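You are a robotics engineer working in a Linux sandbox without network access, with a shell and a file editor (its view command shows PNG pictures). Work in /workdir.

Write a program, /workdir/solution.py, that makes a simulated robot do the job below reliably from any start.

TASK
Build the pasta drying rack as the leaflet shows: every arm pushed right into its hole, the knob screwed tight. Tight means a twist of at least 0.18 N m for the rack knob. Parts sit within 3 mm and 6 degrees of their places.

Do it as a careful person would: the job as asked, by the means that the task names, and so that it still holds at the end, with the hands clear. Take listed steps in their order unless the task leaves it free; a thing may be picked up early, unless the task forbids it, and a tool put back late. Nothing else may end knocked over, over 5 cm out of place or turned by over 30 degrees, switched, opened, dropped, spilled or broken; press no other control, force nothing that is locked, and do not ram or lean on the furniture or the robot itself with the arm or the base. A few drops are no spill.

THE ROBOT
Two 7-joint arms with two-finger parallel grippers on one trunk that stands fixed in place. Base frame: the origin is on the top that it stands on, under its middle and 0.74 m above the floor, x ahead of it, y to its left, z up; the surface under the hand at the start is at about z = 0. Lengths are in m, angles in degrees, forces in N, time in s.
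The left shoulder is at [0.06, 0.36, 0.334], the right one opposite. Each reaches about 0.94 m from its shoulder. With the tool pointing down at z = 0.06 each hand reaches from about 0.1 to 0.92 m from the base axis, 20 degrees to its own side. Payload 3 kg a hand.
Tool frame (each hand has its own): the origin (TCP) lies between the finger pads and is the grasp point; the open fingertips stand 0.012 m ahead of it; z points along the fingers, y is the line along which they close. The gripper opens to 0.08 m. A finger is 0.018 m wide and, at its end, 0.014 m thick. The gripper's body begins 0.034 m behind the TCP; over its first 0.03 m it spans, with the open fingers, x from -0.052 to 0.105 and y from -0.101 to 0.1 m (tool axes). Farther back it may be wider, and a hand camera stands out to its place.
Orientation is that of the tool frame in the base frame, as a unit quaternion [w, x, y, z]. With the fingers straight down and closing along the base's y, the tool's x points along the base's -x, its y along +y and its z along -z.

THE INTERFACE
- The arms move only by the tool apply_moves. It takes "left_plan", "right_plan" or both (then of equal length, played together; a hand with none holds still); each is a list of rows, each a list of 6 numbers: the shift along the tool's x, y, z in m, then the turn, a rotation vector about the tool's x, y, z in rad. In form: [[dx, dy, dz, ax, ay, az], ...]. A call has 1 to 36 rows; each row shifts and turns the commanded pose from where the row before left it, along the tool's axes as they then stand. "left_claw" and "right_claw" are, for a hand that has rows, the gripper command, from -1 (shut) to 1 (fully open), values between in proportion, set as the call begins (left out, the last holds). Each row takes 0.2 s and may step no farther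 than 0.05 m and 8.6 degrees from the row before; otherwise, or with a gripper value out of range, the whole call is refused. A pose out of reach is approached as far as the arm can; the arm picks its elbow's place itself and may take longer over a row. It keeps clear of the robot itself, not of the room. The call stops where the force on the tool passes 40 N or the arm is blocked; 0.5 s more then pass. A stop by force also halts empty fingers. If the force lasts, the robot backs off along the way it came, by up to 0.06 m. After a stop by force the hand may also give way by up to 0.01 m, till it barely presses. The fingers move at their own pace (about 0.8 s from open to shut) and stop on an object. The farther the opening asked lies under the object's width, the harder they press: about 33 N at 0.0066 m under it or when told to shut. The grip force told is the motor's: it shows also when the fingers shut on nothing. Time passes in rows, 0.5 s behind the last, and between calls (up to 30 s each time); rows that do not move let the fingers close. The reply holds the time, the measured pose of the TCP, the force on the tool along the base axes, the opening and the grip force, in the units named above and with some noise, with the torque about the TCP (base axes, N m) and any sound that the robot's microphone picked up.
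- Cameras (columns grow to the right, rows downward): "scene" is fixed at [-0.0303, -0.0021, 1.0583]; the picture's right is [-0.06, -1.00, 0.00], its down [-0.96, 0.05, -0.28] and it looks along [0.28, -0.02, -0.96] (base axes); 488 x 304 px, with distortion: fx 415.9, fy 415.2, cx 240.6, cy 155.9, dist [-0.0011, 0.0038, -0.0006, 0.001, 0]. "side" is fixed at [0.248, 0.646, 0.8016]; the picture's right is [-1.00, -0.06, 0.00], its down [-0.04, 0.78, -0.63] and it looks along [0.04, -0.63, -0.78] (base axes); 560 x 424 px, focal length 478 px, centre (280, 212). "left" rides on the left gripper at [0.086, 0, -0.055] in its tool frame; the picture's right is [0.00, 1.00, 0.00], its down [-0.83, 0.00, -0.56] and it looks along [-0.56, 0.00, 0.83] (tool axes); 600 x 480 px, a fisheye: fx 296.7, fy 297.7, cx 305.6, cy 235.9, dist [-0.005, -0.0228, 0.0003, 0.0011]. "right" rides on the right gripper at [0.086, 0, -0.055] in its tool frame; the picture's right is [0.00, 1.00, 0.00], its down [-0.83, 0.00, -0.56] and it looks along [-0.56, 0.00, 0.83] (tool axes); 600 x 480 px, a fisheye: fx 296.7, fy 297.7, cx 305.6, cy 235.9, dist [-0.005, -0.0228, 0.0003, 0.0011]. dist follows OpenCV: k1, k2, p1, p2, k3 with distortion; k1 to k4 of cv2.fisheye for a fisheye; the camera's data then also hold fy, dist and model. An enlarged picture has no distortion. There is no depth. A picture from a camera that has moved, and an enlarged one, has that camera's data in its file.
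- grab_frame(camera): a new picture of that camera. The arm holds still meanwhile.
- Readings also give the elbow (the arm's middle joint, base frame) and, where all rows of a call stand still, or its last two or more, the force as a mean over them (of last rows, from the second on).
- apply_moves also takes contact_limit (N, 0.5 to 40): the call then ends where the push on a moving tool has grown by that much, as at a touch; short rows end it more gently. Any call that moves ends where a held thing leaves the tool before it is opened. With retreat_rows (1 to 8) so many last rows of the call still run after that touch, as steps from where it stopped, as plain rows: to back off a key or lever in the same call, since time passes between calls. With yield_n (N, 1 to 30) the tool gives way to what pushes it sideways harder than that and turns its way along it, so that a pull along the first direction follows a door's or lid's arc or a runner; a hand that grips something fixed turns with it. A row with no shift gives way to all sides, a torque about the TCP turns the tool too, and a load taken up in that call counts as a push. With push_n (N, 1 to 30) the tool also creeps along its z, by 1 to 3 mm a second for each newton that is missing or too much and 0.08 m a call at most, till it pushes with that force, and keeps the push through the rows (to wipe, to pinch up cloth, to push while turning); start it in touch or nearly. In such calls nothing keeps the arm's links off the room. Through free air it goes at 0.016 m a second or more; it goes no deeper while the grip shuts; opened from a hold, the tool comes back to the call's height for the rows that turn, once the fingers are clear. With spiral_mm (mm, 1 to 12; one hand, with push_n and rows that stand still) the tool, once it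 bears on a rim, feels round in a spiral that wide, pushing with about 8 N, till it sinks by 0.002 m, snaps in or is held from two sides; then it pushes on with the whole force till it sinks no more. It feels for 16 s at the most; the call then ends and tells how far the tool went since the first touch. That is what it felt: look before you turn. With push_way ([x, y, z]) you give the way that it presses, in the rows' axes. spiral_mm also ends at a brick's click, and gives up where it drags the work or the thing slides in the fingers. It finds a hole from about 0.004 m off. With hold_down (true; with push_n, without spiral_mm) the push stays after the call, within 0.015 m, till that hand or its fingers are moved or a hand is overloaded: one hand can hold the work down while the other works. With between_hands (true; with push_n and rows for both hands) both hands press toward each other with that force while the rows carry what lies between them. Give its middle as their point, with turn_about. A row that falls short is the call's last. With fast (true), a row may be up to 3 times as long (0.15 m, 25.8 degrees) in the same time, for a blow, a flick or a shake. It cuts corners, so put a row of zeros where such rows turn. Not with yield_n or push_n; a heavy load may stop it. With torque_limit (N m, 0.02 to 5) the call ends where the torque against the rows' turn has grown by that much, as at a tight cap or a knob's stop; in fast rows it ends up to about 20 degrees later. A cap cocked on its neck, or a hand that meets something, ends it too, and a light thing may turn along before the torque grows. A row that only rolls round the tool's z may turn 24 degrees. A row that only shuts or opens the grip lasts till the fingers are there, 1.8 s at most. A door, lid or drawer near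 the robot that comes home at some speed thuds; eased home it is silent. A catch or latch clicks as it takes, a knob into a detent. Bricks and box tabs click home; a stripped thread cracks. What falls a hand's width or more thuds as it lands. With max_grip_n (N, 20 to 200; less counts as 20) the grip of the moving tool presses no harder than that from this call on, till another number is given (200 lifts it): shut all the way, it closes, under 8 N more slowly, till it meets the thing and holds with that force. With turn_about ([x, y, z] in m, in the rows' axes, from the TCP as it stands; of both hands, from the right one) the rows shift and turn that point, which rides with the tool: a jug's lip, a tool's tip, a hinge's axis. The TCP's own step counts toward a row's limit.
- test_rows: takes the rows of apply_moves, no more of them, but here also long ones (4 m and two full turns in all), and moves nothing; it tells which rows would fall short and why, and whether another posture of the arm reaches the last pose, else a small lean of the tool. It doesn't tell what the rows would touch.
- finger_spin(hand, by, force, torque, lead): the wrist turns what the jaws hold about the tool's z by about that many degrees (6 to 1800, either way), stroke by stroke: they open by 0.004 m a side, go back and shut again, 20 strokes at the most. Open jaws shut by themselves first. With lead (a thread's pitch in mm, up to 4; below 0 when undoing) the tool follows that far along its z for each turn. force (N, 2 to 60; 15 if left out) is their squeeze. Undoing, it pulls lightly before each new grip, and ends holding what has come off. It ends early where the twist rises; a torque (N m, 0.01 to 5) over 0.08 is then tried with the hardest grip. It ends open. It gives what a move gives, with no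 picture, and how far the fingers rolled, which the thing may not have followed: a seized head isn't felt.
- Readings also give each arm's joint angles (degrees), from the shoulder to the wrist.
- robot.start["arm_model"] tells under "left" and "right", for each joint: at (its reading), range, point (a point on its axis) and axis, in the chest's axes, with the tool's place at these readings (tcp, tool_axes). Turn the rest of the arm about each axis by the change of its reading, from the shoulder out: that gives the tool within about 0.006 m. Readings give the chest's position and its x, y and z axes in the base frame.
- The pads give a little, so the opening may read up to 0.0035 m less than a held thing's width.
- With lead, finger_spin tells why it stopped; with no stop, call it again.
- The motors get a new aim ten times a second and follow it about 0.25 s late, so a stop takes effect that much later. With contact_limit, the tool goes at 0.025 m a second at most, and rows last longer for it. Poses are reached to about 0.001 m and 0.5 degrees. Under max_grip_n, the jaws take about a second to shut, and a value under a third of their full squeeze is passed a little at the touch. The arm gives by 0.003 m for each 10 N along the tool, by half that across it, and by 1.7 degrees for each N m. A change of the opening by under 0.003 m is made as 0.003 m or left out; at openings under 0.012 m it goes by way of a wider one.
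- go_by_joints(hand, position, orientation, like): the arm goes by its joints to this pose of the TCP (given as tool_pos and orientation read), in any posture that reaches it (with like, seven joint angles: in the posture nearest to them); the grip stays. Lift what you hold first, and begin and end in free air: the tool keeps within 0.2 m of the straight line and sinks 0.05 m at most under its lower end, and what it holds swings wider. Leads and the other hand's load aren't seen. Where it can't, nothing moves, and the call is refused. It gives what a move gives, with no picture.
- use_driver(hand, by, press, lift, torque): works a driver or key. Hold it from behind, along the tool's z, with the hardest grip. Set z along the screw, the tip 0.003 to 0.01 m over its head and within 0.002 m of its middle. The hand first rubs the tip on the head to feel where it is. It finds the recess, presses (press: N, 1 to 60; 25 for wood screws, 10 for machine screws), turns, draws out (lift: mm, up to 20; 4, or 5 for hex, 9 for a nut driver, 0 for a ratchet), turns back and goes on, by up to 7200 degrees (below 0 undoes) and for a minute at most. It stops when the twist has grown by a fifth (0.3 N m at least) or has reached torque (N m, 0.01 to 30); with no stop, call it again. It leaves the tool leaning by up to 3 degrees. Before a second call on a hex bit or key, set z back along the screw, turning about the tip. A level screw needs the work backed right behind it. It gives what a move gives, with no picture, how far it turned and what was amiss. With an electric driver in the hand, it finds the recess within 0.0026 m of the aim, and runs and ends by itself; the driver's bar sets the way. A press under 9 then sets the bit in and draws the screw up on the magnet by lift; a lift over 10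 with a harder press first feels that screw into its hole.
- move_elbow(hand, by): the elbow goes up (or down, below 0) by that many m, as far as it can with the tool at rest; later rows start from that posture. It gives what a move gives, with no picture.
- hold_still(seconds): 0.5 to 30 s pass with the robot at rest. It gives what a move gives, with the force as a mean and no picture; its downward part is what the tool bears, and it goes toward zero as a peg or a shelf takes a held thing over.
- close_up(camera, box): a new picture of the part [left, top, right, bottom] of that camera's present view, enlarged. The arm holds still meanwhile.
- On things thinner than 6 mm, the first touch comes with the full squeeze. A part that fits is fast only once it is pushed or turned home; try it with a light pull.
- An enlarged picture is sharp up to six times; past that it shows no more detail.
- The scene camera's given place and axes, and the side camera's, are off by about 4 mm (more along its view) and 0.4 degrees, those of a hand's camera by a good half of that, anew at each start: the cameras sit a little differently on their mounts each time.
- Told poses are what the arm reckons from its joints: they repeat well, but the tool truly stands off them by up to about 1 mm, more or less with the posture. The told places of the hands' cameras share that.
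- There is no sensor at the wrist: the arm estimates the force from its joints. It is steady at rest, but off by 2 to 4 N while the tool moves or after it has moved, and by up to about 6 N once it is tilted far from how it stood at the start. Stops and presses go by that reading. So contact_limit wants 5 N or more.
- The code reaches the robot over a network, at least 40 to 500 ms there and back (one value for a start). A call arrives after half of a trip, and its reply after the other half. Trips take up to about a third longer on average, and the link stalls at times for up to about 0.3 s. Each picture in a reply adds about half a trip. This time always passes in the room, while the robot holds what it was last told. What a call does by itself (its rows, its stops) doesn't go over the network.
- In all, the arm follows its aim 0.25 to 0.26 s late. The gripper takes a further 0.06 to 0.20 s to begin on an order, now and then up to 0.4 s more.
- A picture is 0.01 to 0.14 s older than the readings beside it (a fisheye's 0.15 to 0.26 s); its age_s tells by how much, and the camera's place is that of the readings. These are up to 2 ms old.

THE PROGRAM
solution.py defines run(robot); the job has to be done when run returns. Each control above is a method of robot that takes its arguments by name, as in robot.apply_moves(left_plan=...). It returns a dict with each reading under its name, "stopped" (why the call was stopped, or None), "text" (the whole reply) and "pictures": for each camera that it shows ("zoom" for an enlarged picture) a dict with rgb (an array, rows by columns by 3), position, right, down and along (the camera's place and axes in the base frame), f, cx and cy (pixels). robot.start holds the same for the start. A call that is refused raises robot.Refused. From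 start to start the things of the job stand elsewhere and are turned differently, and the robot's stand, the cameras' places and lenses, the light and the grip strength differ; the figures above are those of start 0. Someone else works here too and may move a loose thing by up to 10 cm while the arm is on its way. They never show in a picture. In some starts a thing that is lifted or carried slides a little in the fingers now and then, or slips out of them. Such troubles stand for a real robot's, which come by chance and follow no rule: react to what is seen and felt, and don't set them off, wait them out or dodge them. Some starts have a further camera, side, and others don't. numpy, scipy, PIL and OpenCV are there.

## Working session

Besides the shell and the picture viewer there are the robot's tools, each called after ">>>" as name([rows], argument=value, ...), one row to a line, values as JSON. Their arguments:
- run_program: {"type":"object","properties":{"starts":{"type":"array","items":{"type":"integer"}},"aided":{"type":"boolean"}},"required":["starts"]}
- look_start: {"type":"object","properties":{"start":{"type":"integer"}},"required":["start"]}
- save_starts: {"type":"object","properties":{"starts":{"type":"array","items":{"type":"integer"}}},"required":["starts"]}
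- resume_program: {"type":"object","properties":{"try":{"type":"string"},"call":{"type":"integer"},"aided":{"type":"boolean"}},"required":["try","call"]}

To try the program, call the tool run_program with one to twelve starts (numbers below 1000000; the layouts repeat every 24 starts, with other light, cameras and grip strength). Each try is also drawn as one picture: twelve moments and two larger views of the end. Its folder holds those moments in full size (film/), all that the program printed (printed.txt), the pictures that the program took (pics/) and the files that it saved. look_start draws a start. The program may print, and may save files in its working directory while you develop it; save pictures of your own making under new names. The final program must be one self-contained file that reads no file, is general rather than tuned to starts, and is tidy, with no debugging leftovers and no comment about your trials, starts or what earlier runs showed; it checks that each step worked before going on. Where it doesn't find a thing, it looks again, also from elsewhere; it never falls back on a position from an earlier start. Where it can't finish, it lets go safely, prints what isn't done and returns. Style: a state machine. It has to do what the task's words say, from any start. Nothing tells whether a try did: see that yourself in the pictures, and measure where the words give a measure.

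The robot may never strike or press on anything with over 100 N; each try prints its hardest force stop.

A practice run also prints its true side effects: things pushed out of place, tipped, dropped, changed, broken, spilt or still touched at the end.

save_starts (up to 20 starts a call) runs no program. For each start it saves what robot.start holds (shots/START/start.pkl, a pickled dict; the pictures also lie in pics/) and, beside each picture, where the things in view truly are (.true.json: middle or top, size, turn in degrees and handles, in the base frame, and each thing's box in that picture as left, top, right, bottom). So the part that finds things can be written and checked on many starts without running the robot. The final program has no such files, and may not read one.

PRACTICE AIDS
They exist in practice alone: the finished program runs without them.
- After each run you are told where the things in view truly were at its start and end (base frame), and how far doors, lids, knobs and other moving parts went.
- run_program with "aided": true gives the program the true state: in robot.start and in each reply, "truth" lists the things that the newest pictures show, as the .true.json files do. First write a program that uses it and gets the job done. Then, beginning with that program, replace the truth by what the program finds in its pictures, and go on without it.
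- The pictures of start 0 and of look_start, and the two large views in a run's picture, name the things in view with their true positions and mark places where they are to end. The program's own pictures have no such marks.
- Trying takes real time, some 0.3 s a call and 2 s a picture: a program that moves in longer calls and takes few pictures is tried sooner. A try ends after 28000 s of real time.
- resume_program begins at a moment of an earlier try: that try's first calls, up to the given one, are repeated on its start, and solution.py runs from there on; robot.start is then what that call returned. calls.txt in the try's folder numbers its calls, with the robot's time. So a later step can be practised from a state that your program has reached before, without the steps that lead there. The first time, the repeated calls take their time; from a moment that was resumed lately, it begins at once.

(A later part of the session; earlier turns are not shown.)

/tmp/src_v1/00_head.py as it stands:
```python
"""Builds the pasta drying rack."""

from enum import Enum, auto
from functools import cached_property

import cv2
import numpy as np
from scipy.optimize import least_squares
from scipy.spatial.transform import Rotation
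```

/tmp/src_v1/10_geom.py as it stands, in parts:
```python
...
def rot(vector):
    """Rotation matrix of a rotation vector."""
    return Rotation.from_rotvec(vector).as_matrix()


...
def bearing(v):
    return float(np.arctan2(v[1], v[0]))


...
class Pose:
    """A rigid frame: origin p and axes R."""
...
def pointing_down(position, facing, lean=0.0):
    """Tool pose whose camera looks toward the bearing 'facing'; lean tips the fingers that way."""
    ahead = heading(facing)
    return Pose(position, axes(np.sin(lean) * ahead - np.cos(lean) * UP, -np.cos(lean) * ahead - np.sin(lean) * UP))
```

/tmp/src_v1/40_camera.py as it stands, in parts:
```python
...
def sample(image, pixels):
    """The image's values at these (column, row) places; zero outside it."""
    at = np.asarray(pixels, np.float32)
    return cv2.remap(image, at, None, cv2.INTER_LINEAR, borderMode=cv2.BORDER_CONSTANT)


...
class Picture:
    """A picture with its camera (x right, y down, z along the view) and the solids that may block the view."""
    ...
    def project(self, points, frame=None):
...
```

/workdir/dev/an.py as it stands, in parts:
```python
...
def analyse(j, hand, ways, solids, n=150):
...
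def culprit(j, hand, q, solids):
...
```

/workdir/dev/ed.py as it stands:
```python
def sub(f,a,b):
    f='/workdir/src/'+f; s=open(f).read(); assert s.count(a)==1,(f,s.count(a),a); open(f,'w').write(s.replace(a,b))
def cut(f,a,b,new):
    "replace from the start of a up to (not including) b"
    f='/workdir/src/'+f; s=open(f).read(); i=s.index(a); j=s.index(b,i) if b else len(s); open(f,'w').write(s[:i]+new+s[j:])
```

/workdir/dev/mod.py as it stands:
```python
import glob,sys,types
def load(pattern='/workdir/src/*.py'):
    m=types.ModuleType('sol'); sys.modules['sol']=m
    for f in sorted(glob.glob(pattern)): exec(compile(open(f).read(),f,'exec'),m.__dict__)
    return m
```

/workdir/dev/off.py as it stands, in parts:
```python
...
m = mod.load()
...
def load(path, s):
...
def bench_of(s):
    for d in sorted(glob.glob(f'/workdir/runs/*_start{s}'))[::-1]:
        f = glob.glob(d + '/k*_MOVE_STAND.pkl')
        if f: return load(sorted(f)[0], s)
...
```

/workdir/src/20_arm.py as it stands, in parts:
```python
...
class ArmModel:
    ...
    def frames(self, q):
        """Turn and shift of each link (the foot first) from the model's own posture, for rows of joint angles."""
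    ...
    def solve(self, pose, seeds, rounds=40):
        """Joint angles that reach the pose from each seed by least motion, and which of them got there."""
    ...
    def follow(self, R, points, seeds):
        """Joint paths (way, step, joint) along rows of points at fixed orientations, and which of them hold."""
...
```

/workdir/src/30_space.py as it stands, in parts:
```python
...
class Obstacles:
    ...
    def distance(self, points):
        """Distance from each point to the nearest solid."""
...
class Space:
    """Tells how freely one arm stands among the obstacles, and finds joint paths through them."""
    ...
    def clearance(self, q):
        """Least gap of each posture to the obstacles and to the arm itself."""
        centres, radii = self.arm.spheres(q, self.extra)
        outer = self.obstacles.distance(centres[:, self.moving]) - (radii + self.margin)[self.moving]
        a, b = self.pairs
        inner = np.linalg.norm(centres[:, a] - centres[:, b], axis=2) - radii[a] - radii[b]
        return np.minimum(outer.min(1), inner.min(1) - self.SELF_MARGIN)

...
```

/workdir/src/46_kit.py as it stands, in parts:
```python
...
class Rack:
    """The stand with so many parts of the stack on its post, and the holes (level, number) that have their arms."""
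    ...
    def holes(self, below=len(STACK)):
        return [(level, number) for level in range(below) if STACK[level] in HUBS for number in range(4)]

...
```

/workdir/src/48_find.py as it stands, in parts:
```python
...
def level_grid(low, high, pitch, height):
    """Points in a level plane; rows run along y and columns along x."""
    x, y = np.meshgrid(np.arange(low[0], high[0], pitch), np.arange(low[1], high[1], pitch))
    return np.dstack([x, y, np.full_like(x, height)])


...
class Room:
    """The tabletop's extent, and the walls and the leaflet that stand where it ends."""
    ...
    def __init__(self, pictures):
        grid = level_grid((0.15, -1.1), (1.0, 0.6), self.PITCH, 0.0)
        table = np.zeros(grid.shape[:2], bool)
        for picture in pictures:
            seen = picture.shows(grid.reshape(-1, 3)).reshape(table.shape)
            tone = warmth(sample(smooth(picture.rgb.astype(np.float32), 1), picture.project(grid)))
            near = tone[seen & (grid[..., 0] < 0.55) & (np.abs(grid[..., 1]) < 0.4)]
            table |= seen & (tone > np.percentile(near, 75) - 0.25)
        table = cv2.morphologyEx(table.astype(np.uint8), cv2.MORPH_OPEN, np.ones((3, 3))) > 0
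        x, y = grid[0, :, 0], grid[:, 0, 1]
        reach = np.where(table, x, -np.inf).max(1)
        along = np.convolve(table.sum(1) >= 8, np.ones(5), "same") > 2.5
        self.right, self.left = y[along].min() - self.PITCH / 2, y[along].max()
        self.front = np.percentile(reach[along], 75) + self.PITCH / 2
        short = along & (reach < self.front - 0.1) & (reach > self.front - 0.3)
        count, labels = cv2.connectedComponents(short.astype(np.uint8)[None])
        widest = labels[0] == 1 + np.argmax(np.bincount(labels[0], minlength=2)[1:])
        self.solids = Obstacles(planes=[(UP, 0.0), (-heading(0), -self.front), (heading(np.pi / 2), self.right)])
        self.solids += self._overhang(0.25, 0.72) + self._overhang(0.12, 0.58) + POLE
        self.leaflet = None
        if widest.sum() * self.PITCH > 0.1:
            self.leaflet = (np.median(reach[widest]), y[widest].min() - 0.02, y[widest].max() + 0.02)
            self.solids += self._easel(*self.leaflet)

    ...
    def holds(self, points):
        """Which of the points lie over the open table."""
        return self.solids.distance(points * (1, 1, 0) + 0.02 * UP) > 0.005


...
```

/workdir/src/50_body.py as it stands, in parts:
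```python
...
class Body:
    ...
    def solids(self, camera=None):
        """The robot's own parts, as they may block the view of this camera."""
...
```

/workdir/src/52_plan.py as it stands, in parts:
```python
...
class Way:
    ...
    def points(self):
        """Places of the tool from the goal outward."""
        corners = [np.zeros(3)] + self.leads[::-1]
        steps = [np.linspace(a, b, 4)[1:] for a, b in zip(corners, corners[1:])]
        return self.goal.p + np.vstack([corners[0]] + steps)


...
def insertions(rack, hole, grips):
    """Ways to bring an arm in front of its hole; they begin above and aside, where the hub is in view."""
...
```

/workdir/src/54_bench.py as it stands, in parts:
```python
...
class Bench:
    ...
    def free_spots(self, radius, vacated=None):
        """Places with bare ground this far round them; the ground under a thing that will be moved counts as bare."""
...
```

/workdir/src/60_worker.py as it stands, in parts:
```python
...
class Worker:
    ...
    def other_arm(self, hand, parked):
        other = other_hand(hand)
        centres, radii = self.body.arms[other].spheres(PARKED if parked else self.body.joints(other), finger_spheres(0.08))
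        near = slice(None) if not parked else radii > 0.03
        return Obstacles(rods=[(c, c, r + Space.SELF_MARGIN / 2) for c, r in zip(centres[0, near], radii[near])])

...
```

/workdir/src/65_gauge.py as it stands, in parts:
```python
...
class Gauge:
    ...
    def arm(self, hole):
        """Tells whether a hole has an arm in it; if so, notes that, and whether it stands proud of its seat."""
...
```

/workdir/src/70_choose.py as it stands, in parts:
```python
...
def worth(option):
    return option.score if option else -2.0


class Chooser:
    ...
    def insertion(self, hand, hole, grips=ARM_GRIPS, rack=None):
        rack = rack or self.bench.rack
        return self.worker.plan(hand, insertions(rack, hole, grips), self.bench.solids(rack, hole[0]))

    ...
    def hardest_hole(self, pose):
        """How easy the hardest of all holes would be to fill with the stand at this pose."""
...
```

```bash
cd /workdir && cat > dev/map.py <<'P'
from off import *
def plan_map(j, extra=()):
    b=j.bench; k=700; H,W=int(0.95*k),int(1.5*k)
    px=lambda p:(int((0.65-p[1])*k),int((0.85-p[0])*k))
    im=np.full((H,W,3),40,np.uint8)
    free=b.bare&b.room.holds(b.grid)
    for p in b.grid[free]: cv2.circle(im,px(p),2,(150,150,150),-1)
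    for p in b.free_spots(m.BASE_RADIUS+0.006,b.rack.solids()): cv2.circle(im,px(p),3,(0,200,0),-1)
    for p in b.parts:
        if p.kind is m.ARM: cv2.line(im,px(p.pose(0.075*m.UP)),px(p.pose(-0.075*m.UP)),(0,160,255),8)
        else: cv2.circle(im,px(p.pose.p),int(p.kind.radius*k),(0,0,255),-1)
    cv2.circle(im,px(b.rack.pose.p),int(0.085*k),(255,255,0),2)
    for y in (0.36,-0.36): cv2.circle(im,px((0.06,y)),int(0.08*k),(255,255,255),2)
    cv2.circle(im,px((0,0)),int(0.052*k),(255,255,255),2)
    r=b.room; cv2.rectangle(im,px((r.front,r.left)),px((-0.1,r.right)),(255,0,255),1)
    if r.leaflet: cv2.line(im,px((r.leaflet[0],r.leaflet[1])),px((r.leaflet[0],r.leaflet[2])),(255,0,0),3)
    for p,t in extra: cv2.putText(im,t,px(p),0,0.4,(0,255,255),1)
    return im
P
./py - <<'P'
from map import *
j=bench_of(14); c=j.chooser; rack=j.bench.rack
for x,y in ((0.246,-0.269),(0.30,-0.25),(0.33,-0.24),(0.30,-0.2),(0.36,-0.24)):
    out=[]
    for yaw in (0,30,60):
        pose=m.Pose((x,y,0),m.rot(np.radians(yaw)*m.UP)@rack.pose.R); out.append(round(float(c.hardest_hole(pose)),2))
    print(x,y,out)
cv2.imwrite('dev/v.png',np.hstack([cv2.resize(plan_map(j),None,fx=0.7,fy=0.7),cv2.resize(cv2.imread('shots/14/pics/000_scene.png'),(746,465))[:int(round(665*0.7))]]))
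P
```

```text
0.246 -0.269 [-2.0, -2.0, -2.0]
0.3 -0.25 [-2.0, -2.0, -2.0]
0.33 -0.24 [-2.0, -0.66, -2.0]
0.3 -0.2 [-2.0, -2.0, -2.0]
0.36 -0.24 [-0.1, -0.31, -0.4]
```

View /workdir/dev/v.png

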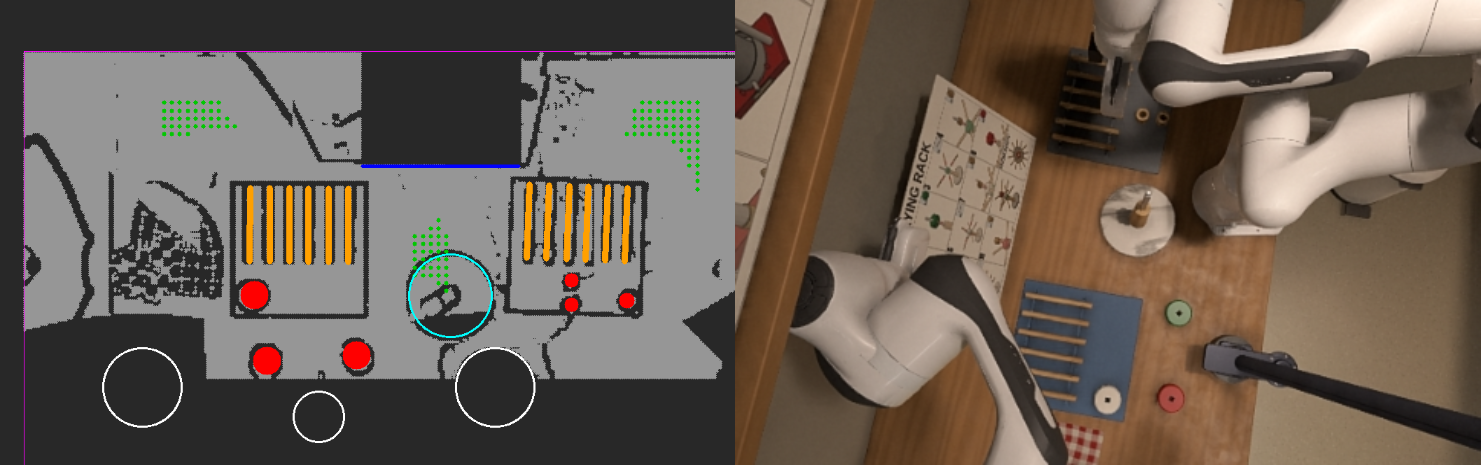

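```bash
cd /workdir && ./py - <<'P'
from ed import *
sub('48_find.py', """        reach = np.where(table, x, -np.inf).max(1)
        along""", """        along""")
sub('48_find.py', """        self.front = np.percentile(reach[along], 75) + self.PITCH / 2
        short = along & (reach < self.front - 0.1) & (reach > self.front - 0.3)
        count, labels = cv2.connectedComponents(short.astype(np.uint8)[None])
        widest = labels[0] == 1 + np.argmax(np.bincount(labels[0], minlength=2)[1:])
""", """        self.front = np.percentile(np.where(table, x, 0).max(1)[along], 75) + self.PITCH / 2
        reach = np.where(table & (x < self.front - 0.1), x, 0).max(1)
        short = along & (reach < self.front - 0.15) & (reach > self.front - 0.3)
        labels = cv2.connectedComponents(short.astype(np.uint8)[None])[1][0]
        widest = labels == 1 + np.argmax(np.bincount(labels, minlength=2)[1:])
""")
P
./py - <<'P'
from off import *
ims=[]
for s in range(15):
    d=sorted(glob.glob(f'runs/03[67]_start{s}'))[0]
    j=load(sorted(glob.glob(d+'/k*_FIND_STAND.pkl'))[0],s); pics=[]
    for f in sorted(glob.glob(d+'/pics/00[1-9]_left.json'))[:1]+sorted(glob.glob(d+'/pics/00[1-9]_right.json'))[:1]:
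        x=json.load(open(f)); x['rgb']=cv2.imread(f[:-4]+'png')[...,::-1].copy(); h='left' if 'left' in f else 'right'
        body=j.body
        for hh,side in zip(m.HANDS,(1,-1)):
            pose=m.pointing_down((0.38,0.36*side,0.42),0); body.reading[hh+'_tool_pos']=pose.p; q=m.Rotation.from_matrix(pose.R).as_quat(); body.reading[hh+'_orientation']=[q[3],*q[:3]]
            body.reading[hh+'_joint angles']=np.degrees(body.arms[hh].solve(pose,body.arms[hh].easy)[0][0])
        pics.append(m.Picture(x,None,body.solids(h)))
    r=m.Room(pics); o=j.bench.room
    print(s,round(r.front,3),round(r.right,3),np.round(r.leaflet,2),'old',round(o.front,3),np.round(o.leaflet,2), 'width',round(r.leaflet[2]-r.leaflet[1],2))
P
```

```text
0 0.695 -0.695 [ 0.47 -0.22  0.1 ] old 0.695 [ 0.47 -0.22  0.1 ] width 0.32
1 0.735 -0.645 [ 0.5  -0.16  0.17] old 0.735 [ 0.5  -0.1   0.17] width 0.33
2 0.745 -0.785 [ 0.51 -0.32  0.12] old 0.745 [ 0.5  -0.3  -0.02] width 0.44
3 0.745 -0.865 [ 0.51 -0.15  0.3 ] old 0.745 [ 0.51 -0.02  0.27] width 0.45
4 0.755 -0.785 [ 0.51 -0.3   0.04] old 0.755 [ 0.51 -0.3  -0.14] width 0.34
5 0.745 -0.675 [ 0.52 -0.26  0.2 ] old 0.745 [ 0.52 -0.18  0.2 ] width 0.46
6 0.745 -0.785 [ 0.52 -0.33  0.02] old 0.745 [ 0.52 -0.33  0.02] width 0.35
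7 0.745 -0.785 [ 0.52 -0.32  0.07] old 0.745 [ 0.52 -0.32  0.07] width 0.39
8 0.695 -0.785 [ 0.44 -0.32  0.02] old 0.695 [ 0.44 -0.28  0.  ] width 0.34
9 0.755 -0.685 [ 0.52 -0.26  0.15] old 0.755 [ 0.52 -0.19  0.15] width 0.41
10 0.745 -0.685 [ 0.52 -0.16  0.15] old 0.745 [ 0.52 -0.04  0.15] width 0.31
11 0.745 -0.735 [ 0.52 -0.26  0.06] old 0.745 [ 0.52 -0.26 -0.02] width 0.32
12 0.755 -0.685 [ 0.53 -0.29  0.16] old 0.755 [ 0.53 -0.23  0.16] width 0.45
13 0.745 -0.785 [ 0.51 -0.31  0.06] old 0.745 [ 0.51 -0.31 -0.03] width 0.37
14 0.745 -0.885 [ 0.51 -0.41  0.01] old 0.745 [ 0.51 -0.41 -0.09] width 0.42
```

```bash
cd /workdir && cat > /tmp/hm.py <<'P'
from map import *
import sys
s=int(sys.argv[1]); j=bench_of(s); c=j.chooser; b=j.bench; rack=b.rack
fixed = sum((arm.foot for arm in j.body.arms.values()), b.room.solids)
spots=b.free_spots(m.BASE_RADIUS+0.006,rack.solids()); spots=[p for p in spots if np.linalg.norm(p-rack.pose.p)<0.2]
used=[]
for p in spots:
    if all(np.linalg.norm(p-u)>0.028 for u in used):
        used.append(p); print(s,p[:2].round(3),[round(float(c.hardest_hole(m.Pose(p,m.rot(np.radians(y)*m.UP)@rack.pose.R))),2) for y in (0,30,60)],'fixed',fixed.distance(np.array([p+0.16*m.UP,p+0.26*m.UP,p+0.4*m.UP])).round(3),flush=True)
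P
(timeout 500 ./py /tmp/hm.py 8 > /tmp/a.txt &); timeout 500 ./py /tmp/hm.py 14; sleep 20; cat /tmp/a.txt
```

```text
14 [ 0.256 -0.261] [-2.0, -2.0, -2.0] fixed [0.158 0.158 0.159]
14 [ 0.288 -0.261] [-2.0, -2.0, -2.0] fixed [0.16  0.187 0.187]
14 [ 0.32  -0.261] [-2.0, -2.0, -2.0] fixed [0.16  0.217 0.216]
14 [ 0.352 -0.261] [-2.0, -0.55, -2.0] fixed [0.16  0.247 0.246]
14 [ 0.384 -0.245] [0.08, -0.21, 0.06] fixed [0.16  0.251 0.28 ]
14 [ 0.288 -0.229] [-2.0, -2.0, -2.0] fixed [0.16  0.201 0.201]
14 [ 0.32  -0.229] [-2.0, -2.0, -2.0] fixed [0.16  0.23  0.229]
14 [ 0.352 -0.229] [-0.1, -0.32, -0.38] fixed [0.16  0.258 0.257]
14 [ 0.288 -0.197] [-2.0, -2.0, -2.0] fixed [0.16  0.219 0.218]
14 [ 0.32  -0.197] [-2.0, -2.0, -2.0] fixed [0.16  0.245 0.244]
14 [ 0.352 -0.197] [0.07, -0.21, -0.09] fixed [0.16  0.26  0.271]
8 [ 0.336 -0.193] [-0.09, -0.14, -0.34] fixed [0.16  0.24  0.259]
8 [ 0.304 -0.161] [-0.22, -2.0, -2.0] fixed [0.16  0.253 0.252]
8 [ 0.336 -0.161] [0.12, -0.13, -0.04] fixed [0.16  0.24  0.277]
8 [ 0.176 -0.145] [-2.0, -2.0, -2.0] fixed [0.153 0.183 0.183]
8 [ 0.208 -0.129] [-2.0, -2.0, -2.0] fixed [0.16  0.208 0.212]
8 [ 0.24  -0.129] [-2.0, -2.0, -2.0] fixed [0.16  0.229 0.23 ]
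8 [ 0.272 -0.129] [-0.64, -2.0, -2.0] fixed [0.16  0.252 0.25 ]
8 [ 0.304 -0.129] [0.06, -0.24, -2.0] fixed [0.16  0.26  0.272]
8 [ 0.336 -0.129] [0.33, -0.03, 0.28] fixed [0.16  0.24  0.296]
8 [ 0.176 -0.113] [-2.0, -2.0, -2.0] fixed [0.13  0.182 0.211]
8 [ 0.208 -0.097] [-2.0, -2.0, -2.0] fixed [0.148 0.194 0.239]
8 [ 0.24  -0.097] [-2.0, -0.38, -2.0] fixed [0.16  0.217 0.255]
8 [ 0.272 -0.097] [-0.47, -0.23, -0.4] fixed [0.16  0.241 0.274]
8 [ 0.304 -0.097] [0.29, -0.14, 0.06] fixed [0.16  0.26  0.295]
```

```bash
cd /workdir && ./py - <<'P'
from an import *
for s,xy,yaw in ((8,(0.272,-0.129),30),(14,(0.32,-0.229),0)):
  j=bench_of(s); c=j.chooser; pose=m.Pose((*xy,0),m.rot(np.radians(yaw)*m.UP)@j.bench.rack.pose.R)
  for hole in m.Rack(pose).holes():
    rack=m.Rack(pose,hole[0]+1,set(m.Rack(pose).holes(hole[0]+1))-{hole})
    sc=[m.worth(c.insertion(h,hole,rack=rack)) for h in m.HANDS]
    if max(sc)<0:
        print(s,hole,'dir',round(np.degrees(m.bearing(rack.arm(hole).z))),np.round(sc,2))
        S=j.bench.solids(rack,hole[0]); ways=m.insertions(rack,hole,m.ARM_GRIPS)
        import io,contextlib,ast
        for h in m.HANDS:
            f=io.StringIO()
            with contextlib.redirect_stdout(f): analyse(j,h,ways,S,80)
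            L=f.getvalue().split('\n'); print('\n'.join(L[:2]))
            if L[1].strip():
                r=ast.literal_eval(L[1].strip()); 
                if r[6]:
                    arm=j.body.arms[h]; way=ways[r[1]]; paths,ok=arm.follow(way.goal.R[None],way.points()[None],np.radians([r[6]]))
                    cl=m.Space(arm,S+j.worker.other_arm(h,True)).clearance(paths[0]); print('    ',cl.round(3)); culprit(j,h,np.degrees(paths[0,np.argmin(cl)]),S)
P
./py - <<'P'
from off import *
ims=[]
for s in (0,1,10,11):
    d=sorted(glob.glob(f'runs/03[67]_start{s}'))[0]; row=[]
    for f in sorted(glob.glob(d+'/pics/00[1-9]_left.json'))[:1]+sorted(glob.glob(d+'/pics/00[1-9]_right.json'))[:1]:
        x=json.load(open(f)); x['rgb']=cv2.imread(f[:-4]+'png')[...,::-1].copy(); p=m.Picture(x)
        g=m.level_grid((0.15,-0.7),(0.9,0.6),0.0035,0.0); im=m.sample(p.rgb,p.project(g))*p.frames(g)[...,None]
        row.append(np.rot90(im.astype(np.uint8))[:,::-1][:, :, ::-1])
    ims.append(np.vstack(row))
cv2.imwrite('dev/v.png',np.hstack(ims))
P
```

```text
8 (0, 2) dir -173 [-0.09 -0.65]
left hand-ok 3 of 18
    [0.008, 15, 0.008, 0.003, 52, 50, [70.0, 11.0, 3.0, 131.0, 28.0, 45.0, 59.0], 0.01]
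     [0.008 0.016 0.022 0.022 0.019 0.018 0.019 0.033 0.041 0.056]
      0.008 rods [0.27, -0.13, 0.15] sphere 49 [0.21, -0.14, 0.28] 0.047
      0.036 rods [0.08, -0.3, 0.33] sphere 53 [0.18, -0.19, 0.31] 0.028
      0.039 rods [0.27, -0.12, 0.16] sphere 44 [0.22, -0.14, 0.21] 0.024
right hand-ok 14 of 18
    [0.008, 15, 0.008, 0.003, 71, 58, [-10.0, -74.0, 73.0, 167.0, 69.0, 98.0, -4.0], 0.498]
     [0.008 0.016 0.019 0.015 0.013 0.012 0.012 0.028 0.022 0.015]
      0.008 rods [0.27, -0.13, 0.15] sphere 49 [0.21, -0.14, 0.28] 0.047
      0.022 rods [0.0, 0.0, 0.1] sphere 19 [-0.02, -0.09, 0.43] 0.05
      0.027 self 53 9
8 (2, 2) dir -143 [-2. -2.]
left hand-ok 0 of 18

right hand-ok 12 of 18
    [-0.007, 15, 0.017, 0.003, 30, 0, [95.0, -59.0, -53.0, 170.0, -33.0, 79.0, 44.0], 0.478]
     [ 0.013  0.009  0.006 -0.003 -0.005 -0.007 -0.007  0.011  0.028  0.042]
      -0.007 self 46 7
      0.041 rods [0.27, -0.13, 0.15] sphere 45 [0.22, -0.17, 0.3] 0.024
      0.072 planes [0.0, 1.0, 0.0] sphere 14 [0.19, -0.64, 0.45] 0.064
8 (4, 2) dir -113 [-0.07 -0.02]
left hand-ok 5 of 18
    [0.013, 6, 0.013, 0.003, 73, 67, [13.0, 20.0, 62.0, 116.0, -21.0, 56.0, -207.0], 0.502]
     [0.024 0.02  0.017 0.013 0.013 0.015 0.018 0.046 0.047 0.043]
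      0.013 rods [0.08, -0.3, 0.33] sphere 46 [0.2, -0.29, 0.34] 0.022
      0.048 rods [0.27, -0.13, 0.15] sphere 44 [0.25, -0.18, 0.33] 0.024
      0.053 rods [0.06, -0.36, 0.33] sphere 46 [0.2, -0.29, 0.34] 0.022
right hand-ok 18 of 18
    [0.028, 14, 0.028, 0.003, 76, 67, [41.0, -46.0, 4.0, 167.0, -5.0, 78.0, -22.0], 0.349]
     [0.028 0.035 0.035 0.028 0.031 0.034 0.039 0.06  0.084 0.099]
      0.028 rods [0.27, -0.13, 0.15] sphere 44 [0.25, -0.18, 0.3] 0.024
      0.039 rods [0.28, -0.13, 0.26] sphere 44 [0.25, -0.18, 0.3] 0.024
      0.039 rods [0.26, -0.12, 0.26] sphere 44 [0.25, -0.18, 0.3] 0.024
14 (0, 2) dir -171 [-2. -2.]
left hand-ok 0 of 18

right hand-ok 7 of 18
    [-1, 1, 0.022, 0.003, 0, 0, None]
14 (2, 2) dir -141 [-2. -2.]
left hand-ok 0 of 18

right hand-ok 8 of 18
    [-0.062, 15, 0.017, 0.003, 40, 0, [80.0, -79.0, -61.0, 170.0, -49.0, 101.0, 32.0], 0.509]
     [-0.036 -0.041 -0.047 -0.055 -0.06  -0.063 -0.062 -0.054 -0.031 -0.002]
      -0.063 self 46 7
      0.041 rods [0.32, -0.23, 0.15] sphere 45 [0.27, -0.27, 0.3] 0.024
      0.073 rods [0.31, -0.22, 0.21] sphere 44 [0.26, -0.28, 0.28] 0.024
14 (4, 2) dir -111 [-0.12 -0.05]
left hand-ok 16 of 18
    [0.018, 14, 0.017, 0.003, 74, 70, [18.0, 50.0, 67.0, 94.0, -43.0, 51.0, -198.0], 0.493]
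     [0.028 0.024 0.021 0.018 0.017 0.018 0.019 0.046 0.067 0.053]
      0.017 rods [0.08, -0.3, 0.33] sphere 38 [0.21, -0.3, 0.33] 0.028
      0.054 rods [0.32, -0.23, 0.15] sphere 44 [0.29, -0.3, 0.31] 0.024
      0.054 rods [0.06, -0.36, 0.33] sphere 38 [0.21, -0.3, 0.33] 0.028
right hand-ok 18 of 18
    [0.028, 15, 0.028, 0.003, 42, 34, [45.0, -54.0, -25.0, 169.0, -32.0, 82.0, -26.0], 0.384]
     [0.028 0.035 0.034 0.029 0.028 0.028 0.029 0.029 0.035 0.045]
      0.028 self 38 7
      0.061 rods [0.32, -0.23, 0.15] sphere 44 [0.29, -0.3, 0.33] 0.024
      0.073 rods [0.33, -0.23, 0.26] sphere 44 [0.29, -0.3, 0.33] 0.024
```

View /workdir/dev/v.png

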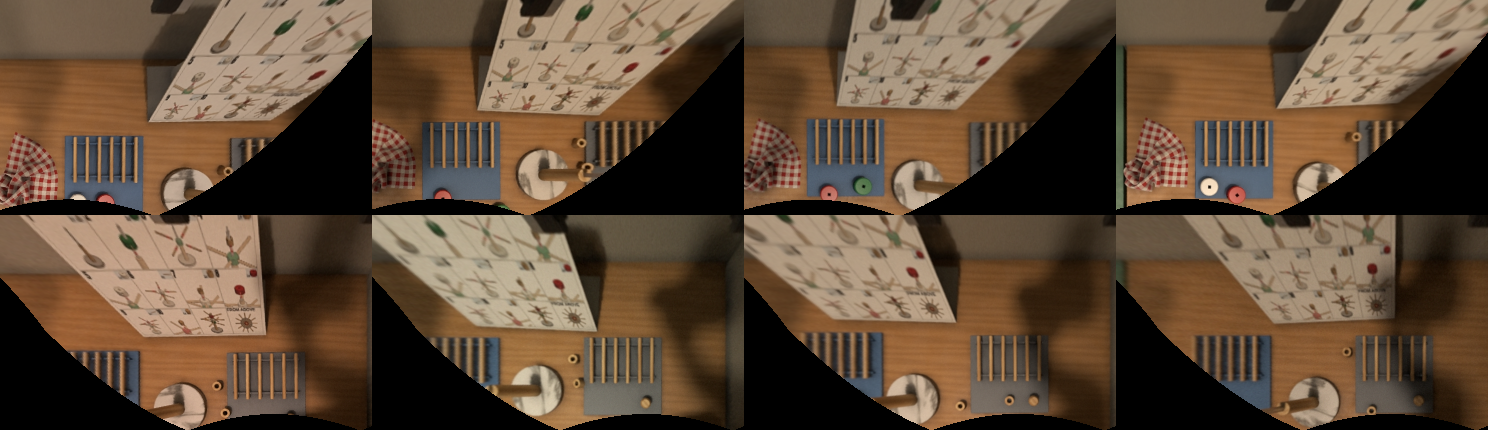

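```bash
cd /workdir && wc -l src/*.py && cat dev/build.sh && ls dev && ls
```

```text
    11 src/00_head.py
    15 src/05_const.py
    99 src/10_geom.py
   126 src/20_arm.py
   124 src/30_space.py
   109 src/40_camera.py
   124 src/42_shape.py
   132 src/44_fit.py
   121 src/46_kit.py
   159 src/48_find.py
   108 src/50_body.py
   198 src/52_plan.py
    55 src/54_bench.py
   201 src/60_worker.py
   117 src/65_gauge.py
   142 src/70_choose.py
   341 src/90_job.py
  2182 total
#!/bin/bash
# build.sh [extra files]: joins src/ (and the extra files) into solution.py
cd /workdir
python3 - "$@" <<'P'
import glob,sys
files=sorted(glob.glob('src/*.py'))+sys.argv[1:]
parts=[open(f).read().strip('\n') for f in files]
out=parts[0]+'\n\n'+parts[1]+'\n\n\n'+'\n\n\n'.join(parts[2:])+'\n'
open('solution.py','w').write(out)
P
python3 -m py_compile solution.py
an.py
build.sh
dims.py
ed.py
fitvis.py
free.py
hook.py
layout.py
lib0.py
lint.py
m0.png
m1.png
map.py
mod.py
mont.py
off.py
resume.sh
show.py
sim.py
svy.py
t_cal.py
t_cap.py
t_gbj.py
t_park.py
t_roll.py
t_scale.py
t_spi.py
t_survey.py
t_trk.py
tile.py
truth.py
v.png
v2.png
vis.py
__pycache__
dev
pics
py
runs
shots
solution.py
src
start0
```

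```bash
cd /workdir && cat src/00_head.py src/05_const.py src/10_geom.py src/20_arm.py
```

```text
"""Builds the pasta drying rack."""

from collections import Counter
from contextlib import suppress
from enum import Enum, auto
from functools import cached_property
from itertools import chain

import cv2
import numpy as np
from scipy.spatial.transform import Rotation
# Sizes of the kit's parts, in m.
BASE_RADIUS, BASE_HEIGHT, SEAT_HEIGHT = 0.0849, 0.021, 0.15
POST_SIDE, POST_BEVEL, POST_TOP, STUD_TOP, STUD_PITCH = 0.01, 0.0004, 0.2692, 0.281, 0.00125
HUB_RADIUS, HUB_HEIGHT, HUB_SQUARE, HOLE_RIM, HOLE_DEPTH = 0.029, 0.026, 0.0106, 0.0069, 0.018
SPACER_RADIUS, SPACER_HEIGHT, SPACER_BORE = 0.015, 0.022, 0.0075
DOWEL_RADIUS, DOWEL_LENGTH, DROOP = 0.006, 0.15, np.radians(2)
KNOB_RADIUS, KNOB_HEIGHT = 0.017, 0.034
LEAFLET_HEIGHT = 0.27

SAFE_HEIGHT = 0.36  # of the tool, over all that stands on the table
LEAST_GAP = 0.004  # between the robot and what it passes
UPRIGHT = 0.6  # the greatest tilt, in rad, of a part that still stands on its foot
MOST_PLAY = 0.0025  # by which an arm may stand out of its seat
KNOB_TORQUE = 0.27  # N m: tight with a margin
PATIENCE = 10  # setbacks at one step before the job is given up
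# ---------------------------------------------------------------- geometry

UP = np.array([0.0, 0.0, 1.0])
HANDS = ("left", "right")


def other_hand(hand):
    return HANDS[1 - HANDS.index(hand)]


def unit(v):
    v = np.asarray(v, float)
    return v / np.linalg.norm(v, axis=-1, keepdims=True)


def rot(vector):
    """Rotation matrix of a rotation vector."""
    return Rotation.from_rotvec(vector).as_matrix()


def rotvec(matrix):
    return Rotation.from_matrix(matrix).as_rotvec()


def heading(angle):
    """Level unit vector at this angle from the base's x."""
    return np.array([np.cos(angle), np.sin(angle), 0.0])


def bearing(v):
    return float(np.arctan2(v[1], v[0]))


def wrap(angle, period=2 * np.pi):
    return (angle + period / 2) % period - period / 2


def between(a, b):
    """Angle between two directions."""
    return float(np.arccos(np.clip(unit(a) @ unit(b), -1, 1)))


def flat(v):
    return np.array([v[0], v[1], 0.0])


def axes(z, x):
    """Right-handed axes with this z, and with x as near to the given one as can be."""
    z = unit(z)
    x = unit(x - (x @ z) * z)
    return np.column_stack([x, np.cross(z, x), z])


def ball(centre, radius):
    """Points that span a ball."""
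    return centre + radius * np.vstack([np.eye(3), -np.eye(3)])


class Pose:
    """A rigid frame: origin p and axes R."""

    def __init__(self, p=(0, 0, 0), R=None):
        self.p = np.array(p, float)
        self.R = np.eye(3) if R is None else np.array(R, float)

    x = property(lambda self: self.R[:, 0])
    y = property(lambda self: self.R[:, 1])
    z = property(lambda self: self.R[:, 2])

    def __mul__(self, other):
        return Pose(self.p + self.R @ other.p, self.R @ other.R)

    def __call__(self, points):
        return self.p + np.asarray(points, float) @ self.R.T

    def inverse(self):
        return Pose(-self.R.T @ self.p, self.R.T)

    def shifted(self, by):
        return Pose(self.p + by, self.R)

    def turned(self, vector, about=None):
        """This frame turned by a rotation vector (outer axes) about a point."""
        turn = rot(vector)
        about = self.p if about is None else about
        return Pose(about + turn @ (self.p - about), turn @ self.R)

    def toward(self, other, share):
        return Pose(self.p + share * (other.p - self.p), rot(share * rotvec(other.R @ self.R.T)) @ self.R)

    def gap(self, other):
        """Distance and angle to another frame."""
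        return np.linalg.norm(other.p - self.p), np.linalg.norm(rotvec(self.R.T @ other.R))


def pointing_down(position, facing, lean=0.0):
    """Tool pose whose camera looks toward the bearing 'facing'; lean tips the fingers that way."""
    ahead = heading(facing)
    return Pose(position, axes(np.sin(lean) * ahead - np.cos(lean) * UP, -np.cos(lean) * ahead - np.sin(lean) * UP))
# ---------------------------------------------------------------- arm model


def _hand_spheres():
    """Spheres (x, y, z, radius) round the gripper's body, its camera and the last link, in the tool frame."""
    out = [(0, y, z, 0.028) for y in np.linspace(-0.077, 0.077, 7) for z in (-0.058, -0.085)]
    out += [(0, side * y, z, r) for side in (-1, 1) for y, z, r in ((0.085, -0.11, 0.022), (0.065, -0.13, 0.028))]
    out += [(-0.035, 0, z, 0.024) for z in (-0.054, -0.07)]
    out += [(0.09, 0, -0.064, 0.022), (0.062, 0, -0.076, 0.012), (0.04, 0, -0.085, 0.012)]
    out += [(0, 0, z, 0.047) for z in (-0.125, -0.155)]
    return np.array(out)


def finger_spheres(opening):
    w = opening / 2
    return np.array([(x, s * (w + y), z, r) for s in (-1, 1) for x in (-0.003, 0.003)
                     for y, z, r in ((0.007, 0.004, 0.008), (0.012, -0.008, 0.008), (0.019, -0.023, 0.01))])


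class ArmModel:
    """Forward and inverse kinematics of one arm, and spheres that cover its links."""

    def __init__(self, data, chest):
        self.at = np.radians(data["at"])
        self.low, self.high = np.radians(data["range"]).T
        self.points = chest(data["point"])
        self.axes = unit(np.array(data["axis"]) @ chest.R.T)
        tool = chest.R @ np.array(data["tool_axes"]).T
        self.tool = Pose(chest(data["tcp"]), axes(tool[:, 2], tool[:, 0]))
        self.shoulder = self.points[1]
        self.cross = np.array([np.cross(np.eye(3), a) for a in self.axes])
        self.easy = np.radians([0, -20, 0, 135, 0, 60, 0])
        self._cover_links()

    def _cover_links(self):
        shoulder, upper, elbow, wrist = self.points[1:5]
        a2, a4 = self.axes[[1, 3]]
        a6 = -np.sign(shoulder[1]) * self.axes[5]
        fore = self.axes[4] * np.sign(self.axes[4] @ (wrist - elbow))
        foot = flat(shoulder)
        links = [
            [(foot + (-x, 0, 0.03), r) for x, r in ((0.0, 0.078), (0.06, 0.1))] + [(foot + 0.08 * UP, 0.07)]
            + [(foot + z * UP, 0.062) for z in (0.12, 0.16, 0.2, 0.25)],
            [(shoulder + s * a2, 0.066) for s in (-0.066, 0, 0.066)],
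            [(shoulder + t * (upper - shoulder), 0.064) for t in (0.25, 0.45)],
            [(shoulder + t * (upper - shoulder), 0.064) for t in (0.62, 0.8)]
            + [(elbow + s * a4, 0.064) for s in (-0.05, 0.05)],
            [(wrist - t * fore, 0.064) for t in (0.32, 0.26)],
            [(wrist - 0.2 * fore, 0.06), (wrist - 0.18 * fore + 0.05 * a6, 0.05), (wrist + 0.072 * a6, 0.058)]
            + [(wrist - t * fore + 0.085 * a6, 0.04) for t in (0.06, 0.115)],
            [(wrist, 0.058)] + [(self.tool((0, 0, z)), 0.054) for z in (-0.2, -0.25)],
        ]
        self.link = np.array([i for i, spheres in enumerate(links) for _ in spheres])
        self.centres = np.array([c for spheres in links for c, _ in spheres])
        self.radii = np.array([r for spheres in links for _, r in spheres])
        self.hand = _hand_spheres()
        self.foot = Obstacles(rods=[(c, c, r) for c, r in links[0] + [(shoulder, 0.07)]])

    def frames(self, q):
        """Turn and shift of each link (the foot first) from the model's own posture, for rows of joint angles."""
        q = np.atleast_2d(q) - self.at
        R = np.empty((len(q), 8, 3, 3))
        t = np.zeros((len(q), 8, 3))
        R[:, 0] = np.eye(3)
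        for i, K in enumerate(self.cross):
            turn = np.eye(3) + np.sin(q[:, i, None, None]) * K + (1 - np.cos(q[:, i, None, None])) * (K @ K)
            R[:, i + 1] = R[:, i] @ turn
            t[:, i + 1] = t[:, i] + (R[:, i] - R[:, i + 1]) @ self.points[i]
        return R, t

    def forward(self, q):
        R, t = self.frames(q)
        return Pose(t[0, 7] + R[0, 7] @ self.tool.p, R[0, 7] @ self.tool.R)

    def spheres(self, q, extra):
        """Centres and radii of the links' spheres, the hand's, and the extra ones given in the tool frame."""
        R, t = self.frames(q)
        riding = np.vstack([self.hand, extra])
        links = np.einsum("nkij,kj->nki", R[:, self.link], self.centres) + t[:, self.link]
        hand = self.tool(riding[:, :3]) @ R[:, 7].transpose(0, 2, 1) + t[:, 7, None]
        return np.concatenate([links, hand], 1), np.concatenate([self.radii, riding[:, 3]])

    def solve(self, pose, seeds, rounds=40):
        """Joint angles that reach the pose from each seed by least motion, and which of them got there."""
        q = np.atleast_2d(seeds).copy()
        low, high = self.low + 0.03, self.high - 0.03
        for _ in range(rounds):
            R, t = self.frames(q)
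            tcp = t[:, 7] + R[:, 7] @ self.tool.p
            error = np.hstack([pose.p - tcp, 0.25 * rotvec(pose.R @ (R[:, 7] @ self.tool.R).transpose(0, 2, 1))])
            size = np.linalg.norm(error, axis=1)
            if size.max() < 1e-4:
                break
            spin = np.einsum("nkij,kj->nki", R[:, :7], self.axes)
            lever = tcp[:, None] - np.einsum("nkij,kj->nki", R[:, :7], self.points) - t[:, :7]
            J = np.concatenate([np.cross(spin, lever), 0.25 * spin], 2)
            error *= np.minimum(1, 0.1 / (size + 1e-9))[:, None]
            for _ in range(2):
                step = (J @ np.linalg.solve(J.transpose(0, 2, 1) @ J + 2e-4 * np.eye(6), error[..., None]))[..., 0]
                J[((q <= low) & (step < 0)) | ((q >= high) & (step > 0))] = 0
            q = np.clip(q + step, low, high)
        return q, size < 5e-4

    def seeds(self, points, rng):
        """For each point, a random posture that is turned roughly toward it."""
        q = self.easy + rng.normal(size=(len(points), 7)) * [0.5, 0.4, 0.6, 0.2, 0.6, 0.3, 0]
        away = points - self.shoulder
        q[:, 0] += np.arctan2(away[:, 1], away[:, 0]) * self.axes[0, 2] * rng.uniform(0.3, 1, len(q))
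        q[:, 6] = rng.uniform(self.low[6], self.high[6], len(q))
        return np.clip(q, self.low + 0.1, self.high - 0.1)

    def follow(self, R, points, seeds):
        """Joint paths (way, step, joint) along rows of points at fixed orientations, and which of them hold."""
        q, reached = self.solve(Pose(points[:, 0], R), seeds)
        path = [q]
        for k in range(1, points.shape[1]):
            q, there = self.solve(Pose(points[:, k], R), q, 6)
            reached &= there & (np.abs(q - path[-1]).max(1) < 0.4)
            path.append(q)
        return np.stack(path, 1), reached

    def strain(self, q):
        """How awkward each posture is: twisted links, a straight wrist, or joints near their limits."""
        slack = np.minimum(q - self.low, self.high - q).min(-1)
        twist = 0.06 * q[..., 2] ** 2 + 0.04 * q[..., 4] ** 2
        return twist + 1.5 * np.maximum(0.3 - slack, 0) + 0.3 * np.maximum(0.4 - q[..., 5], 0)
```

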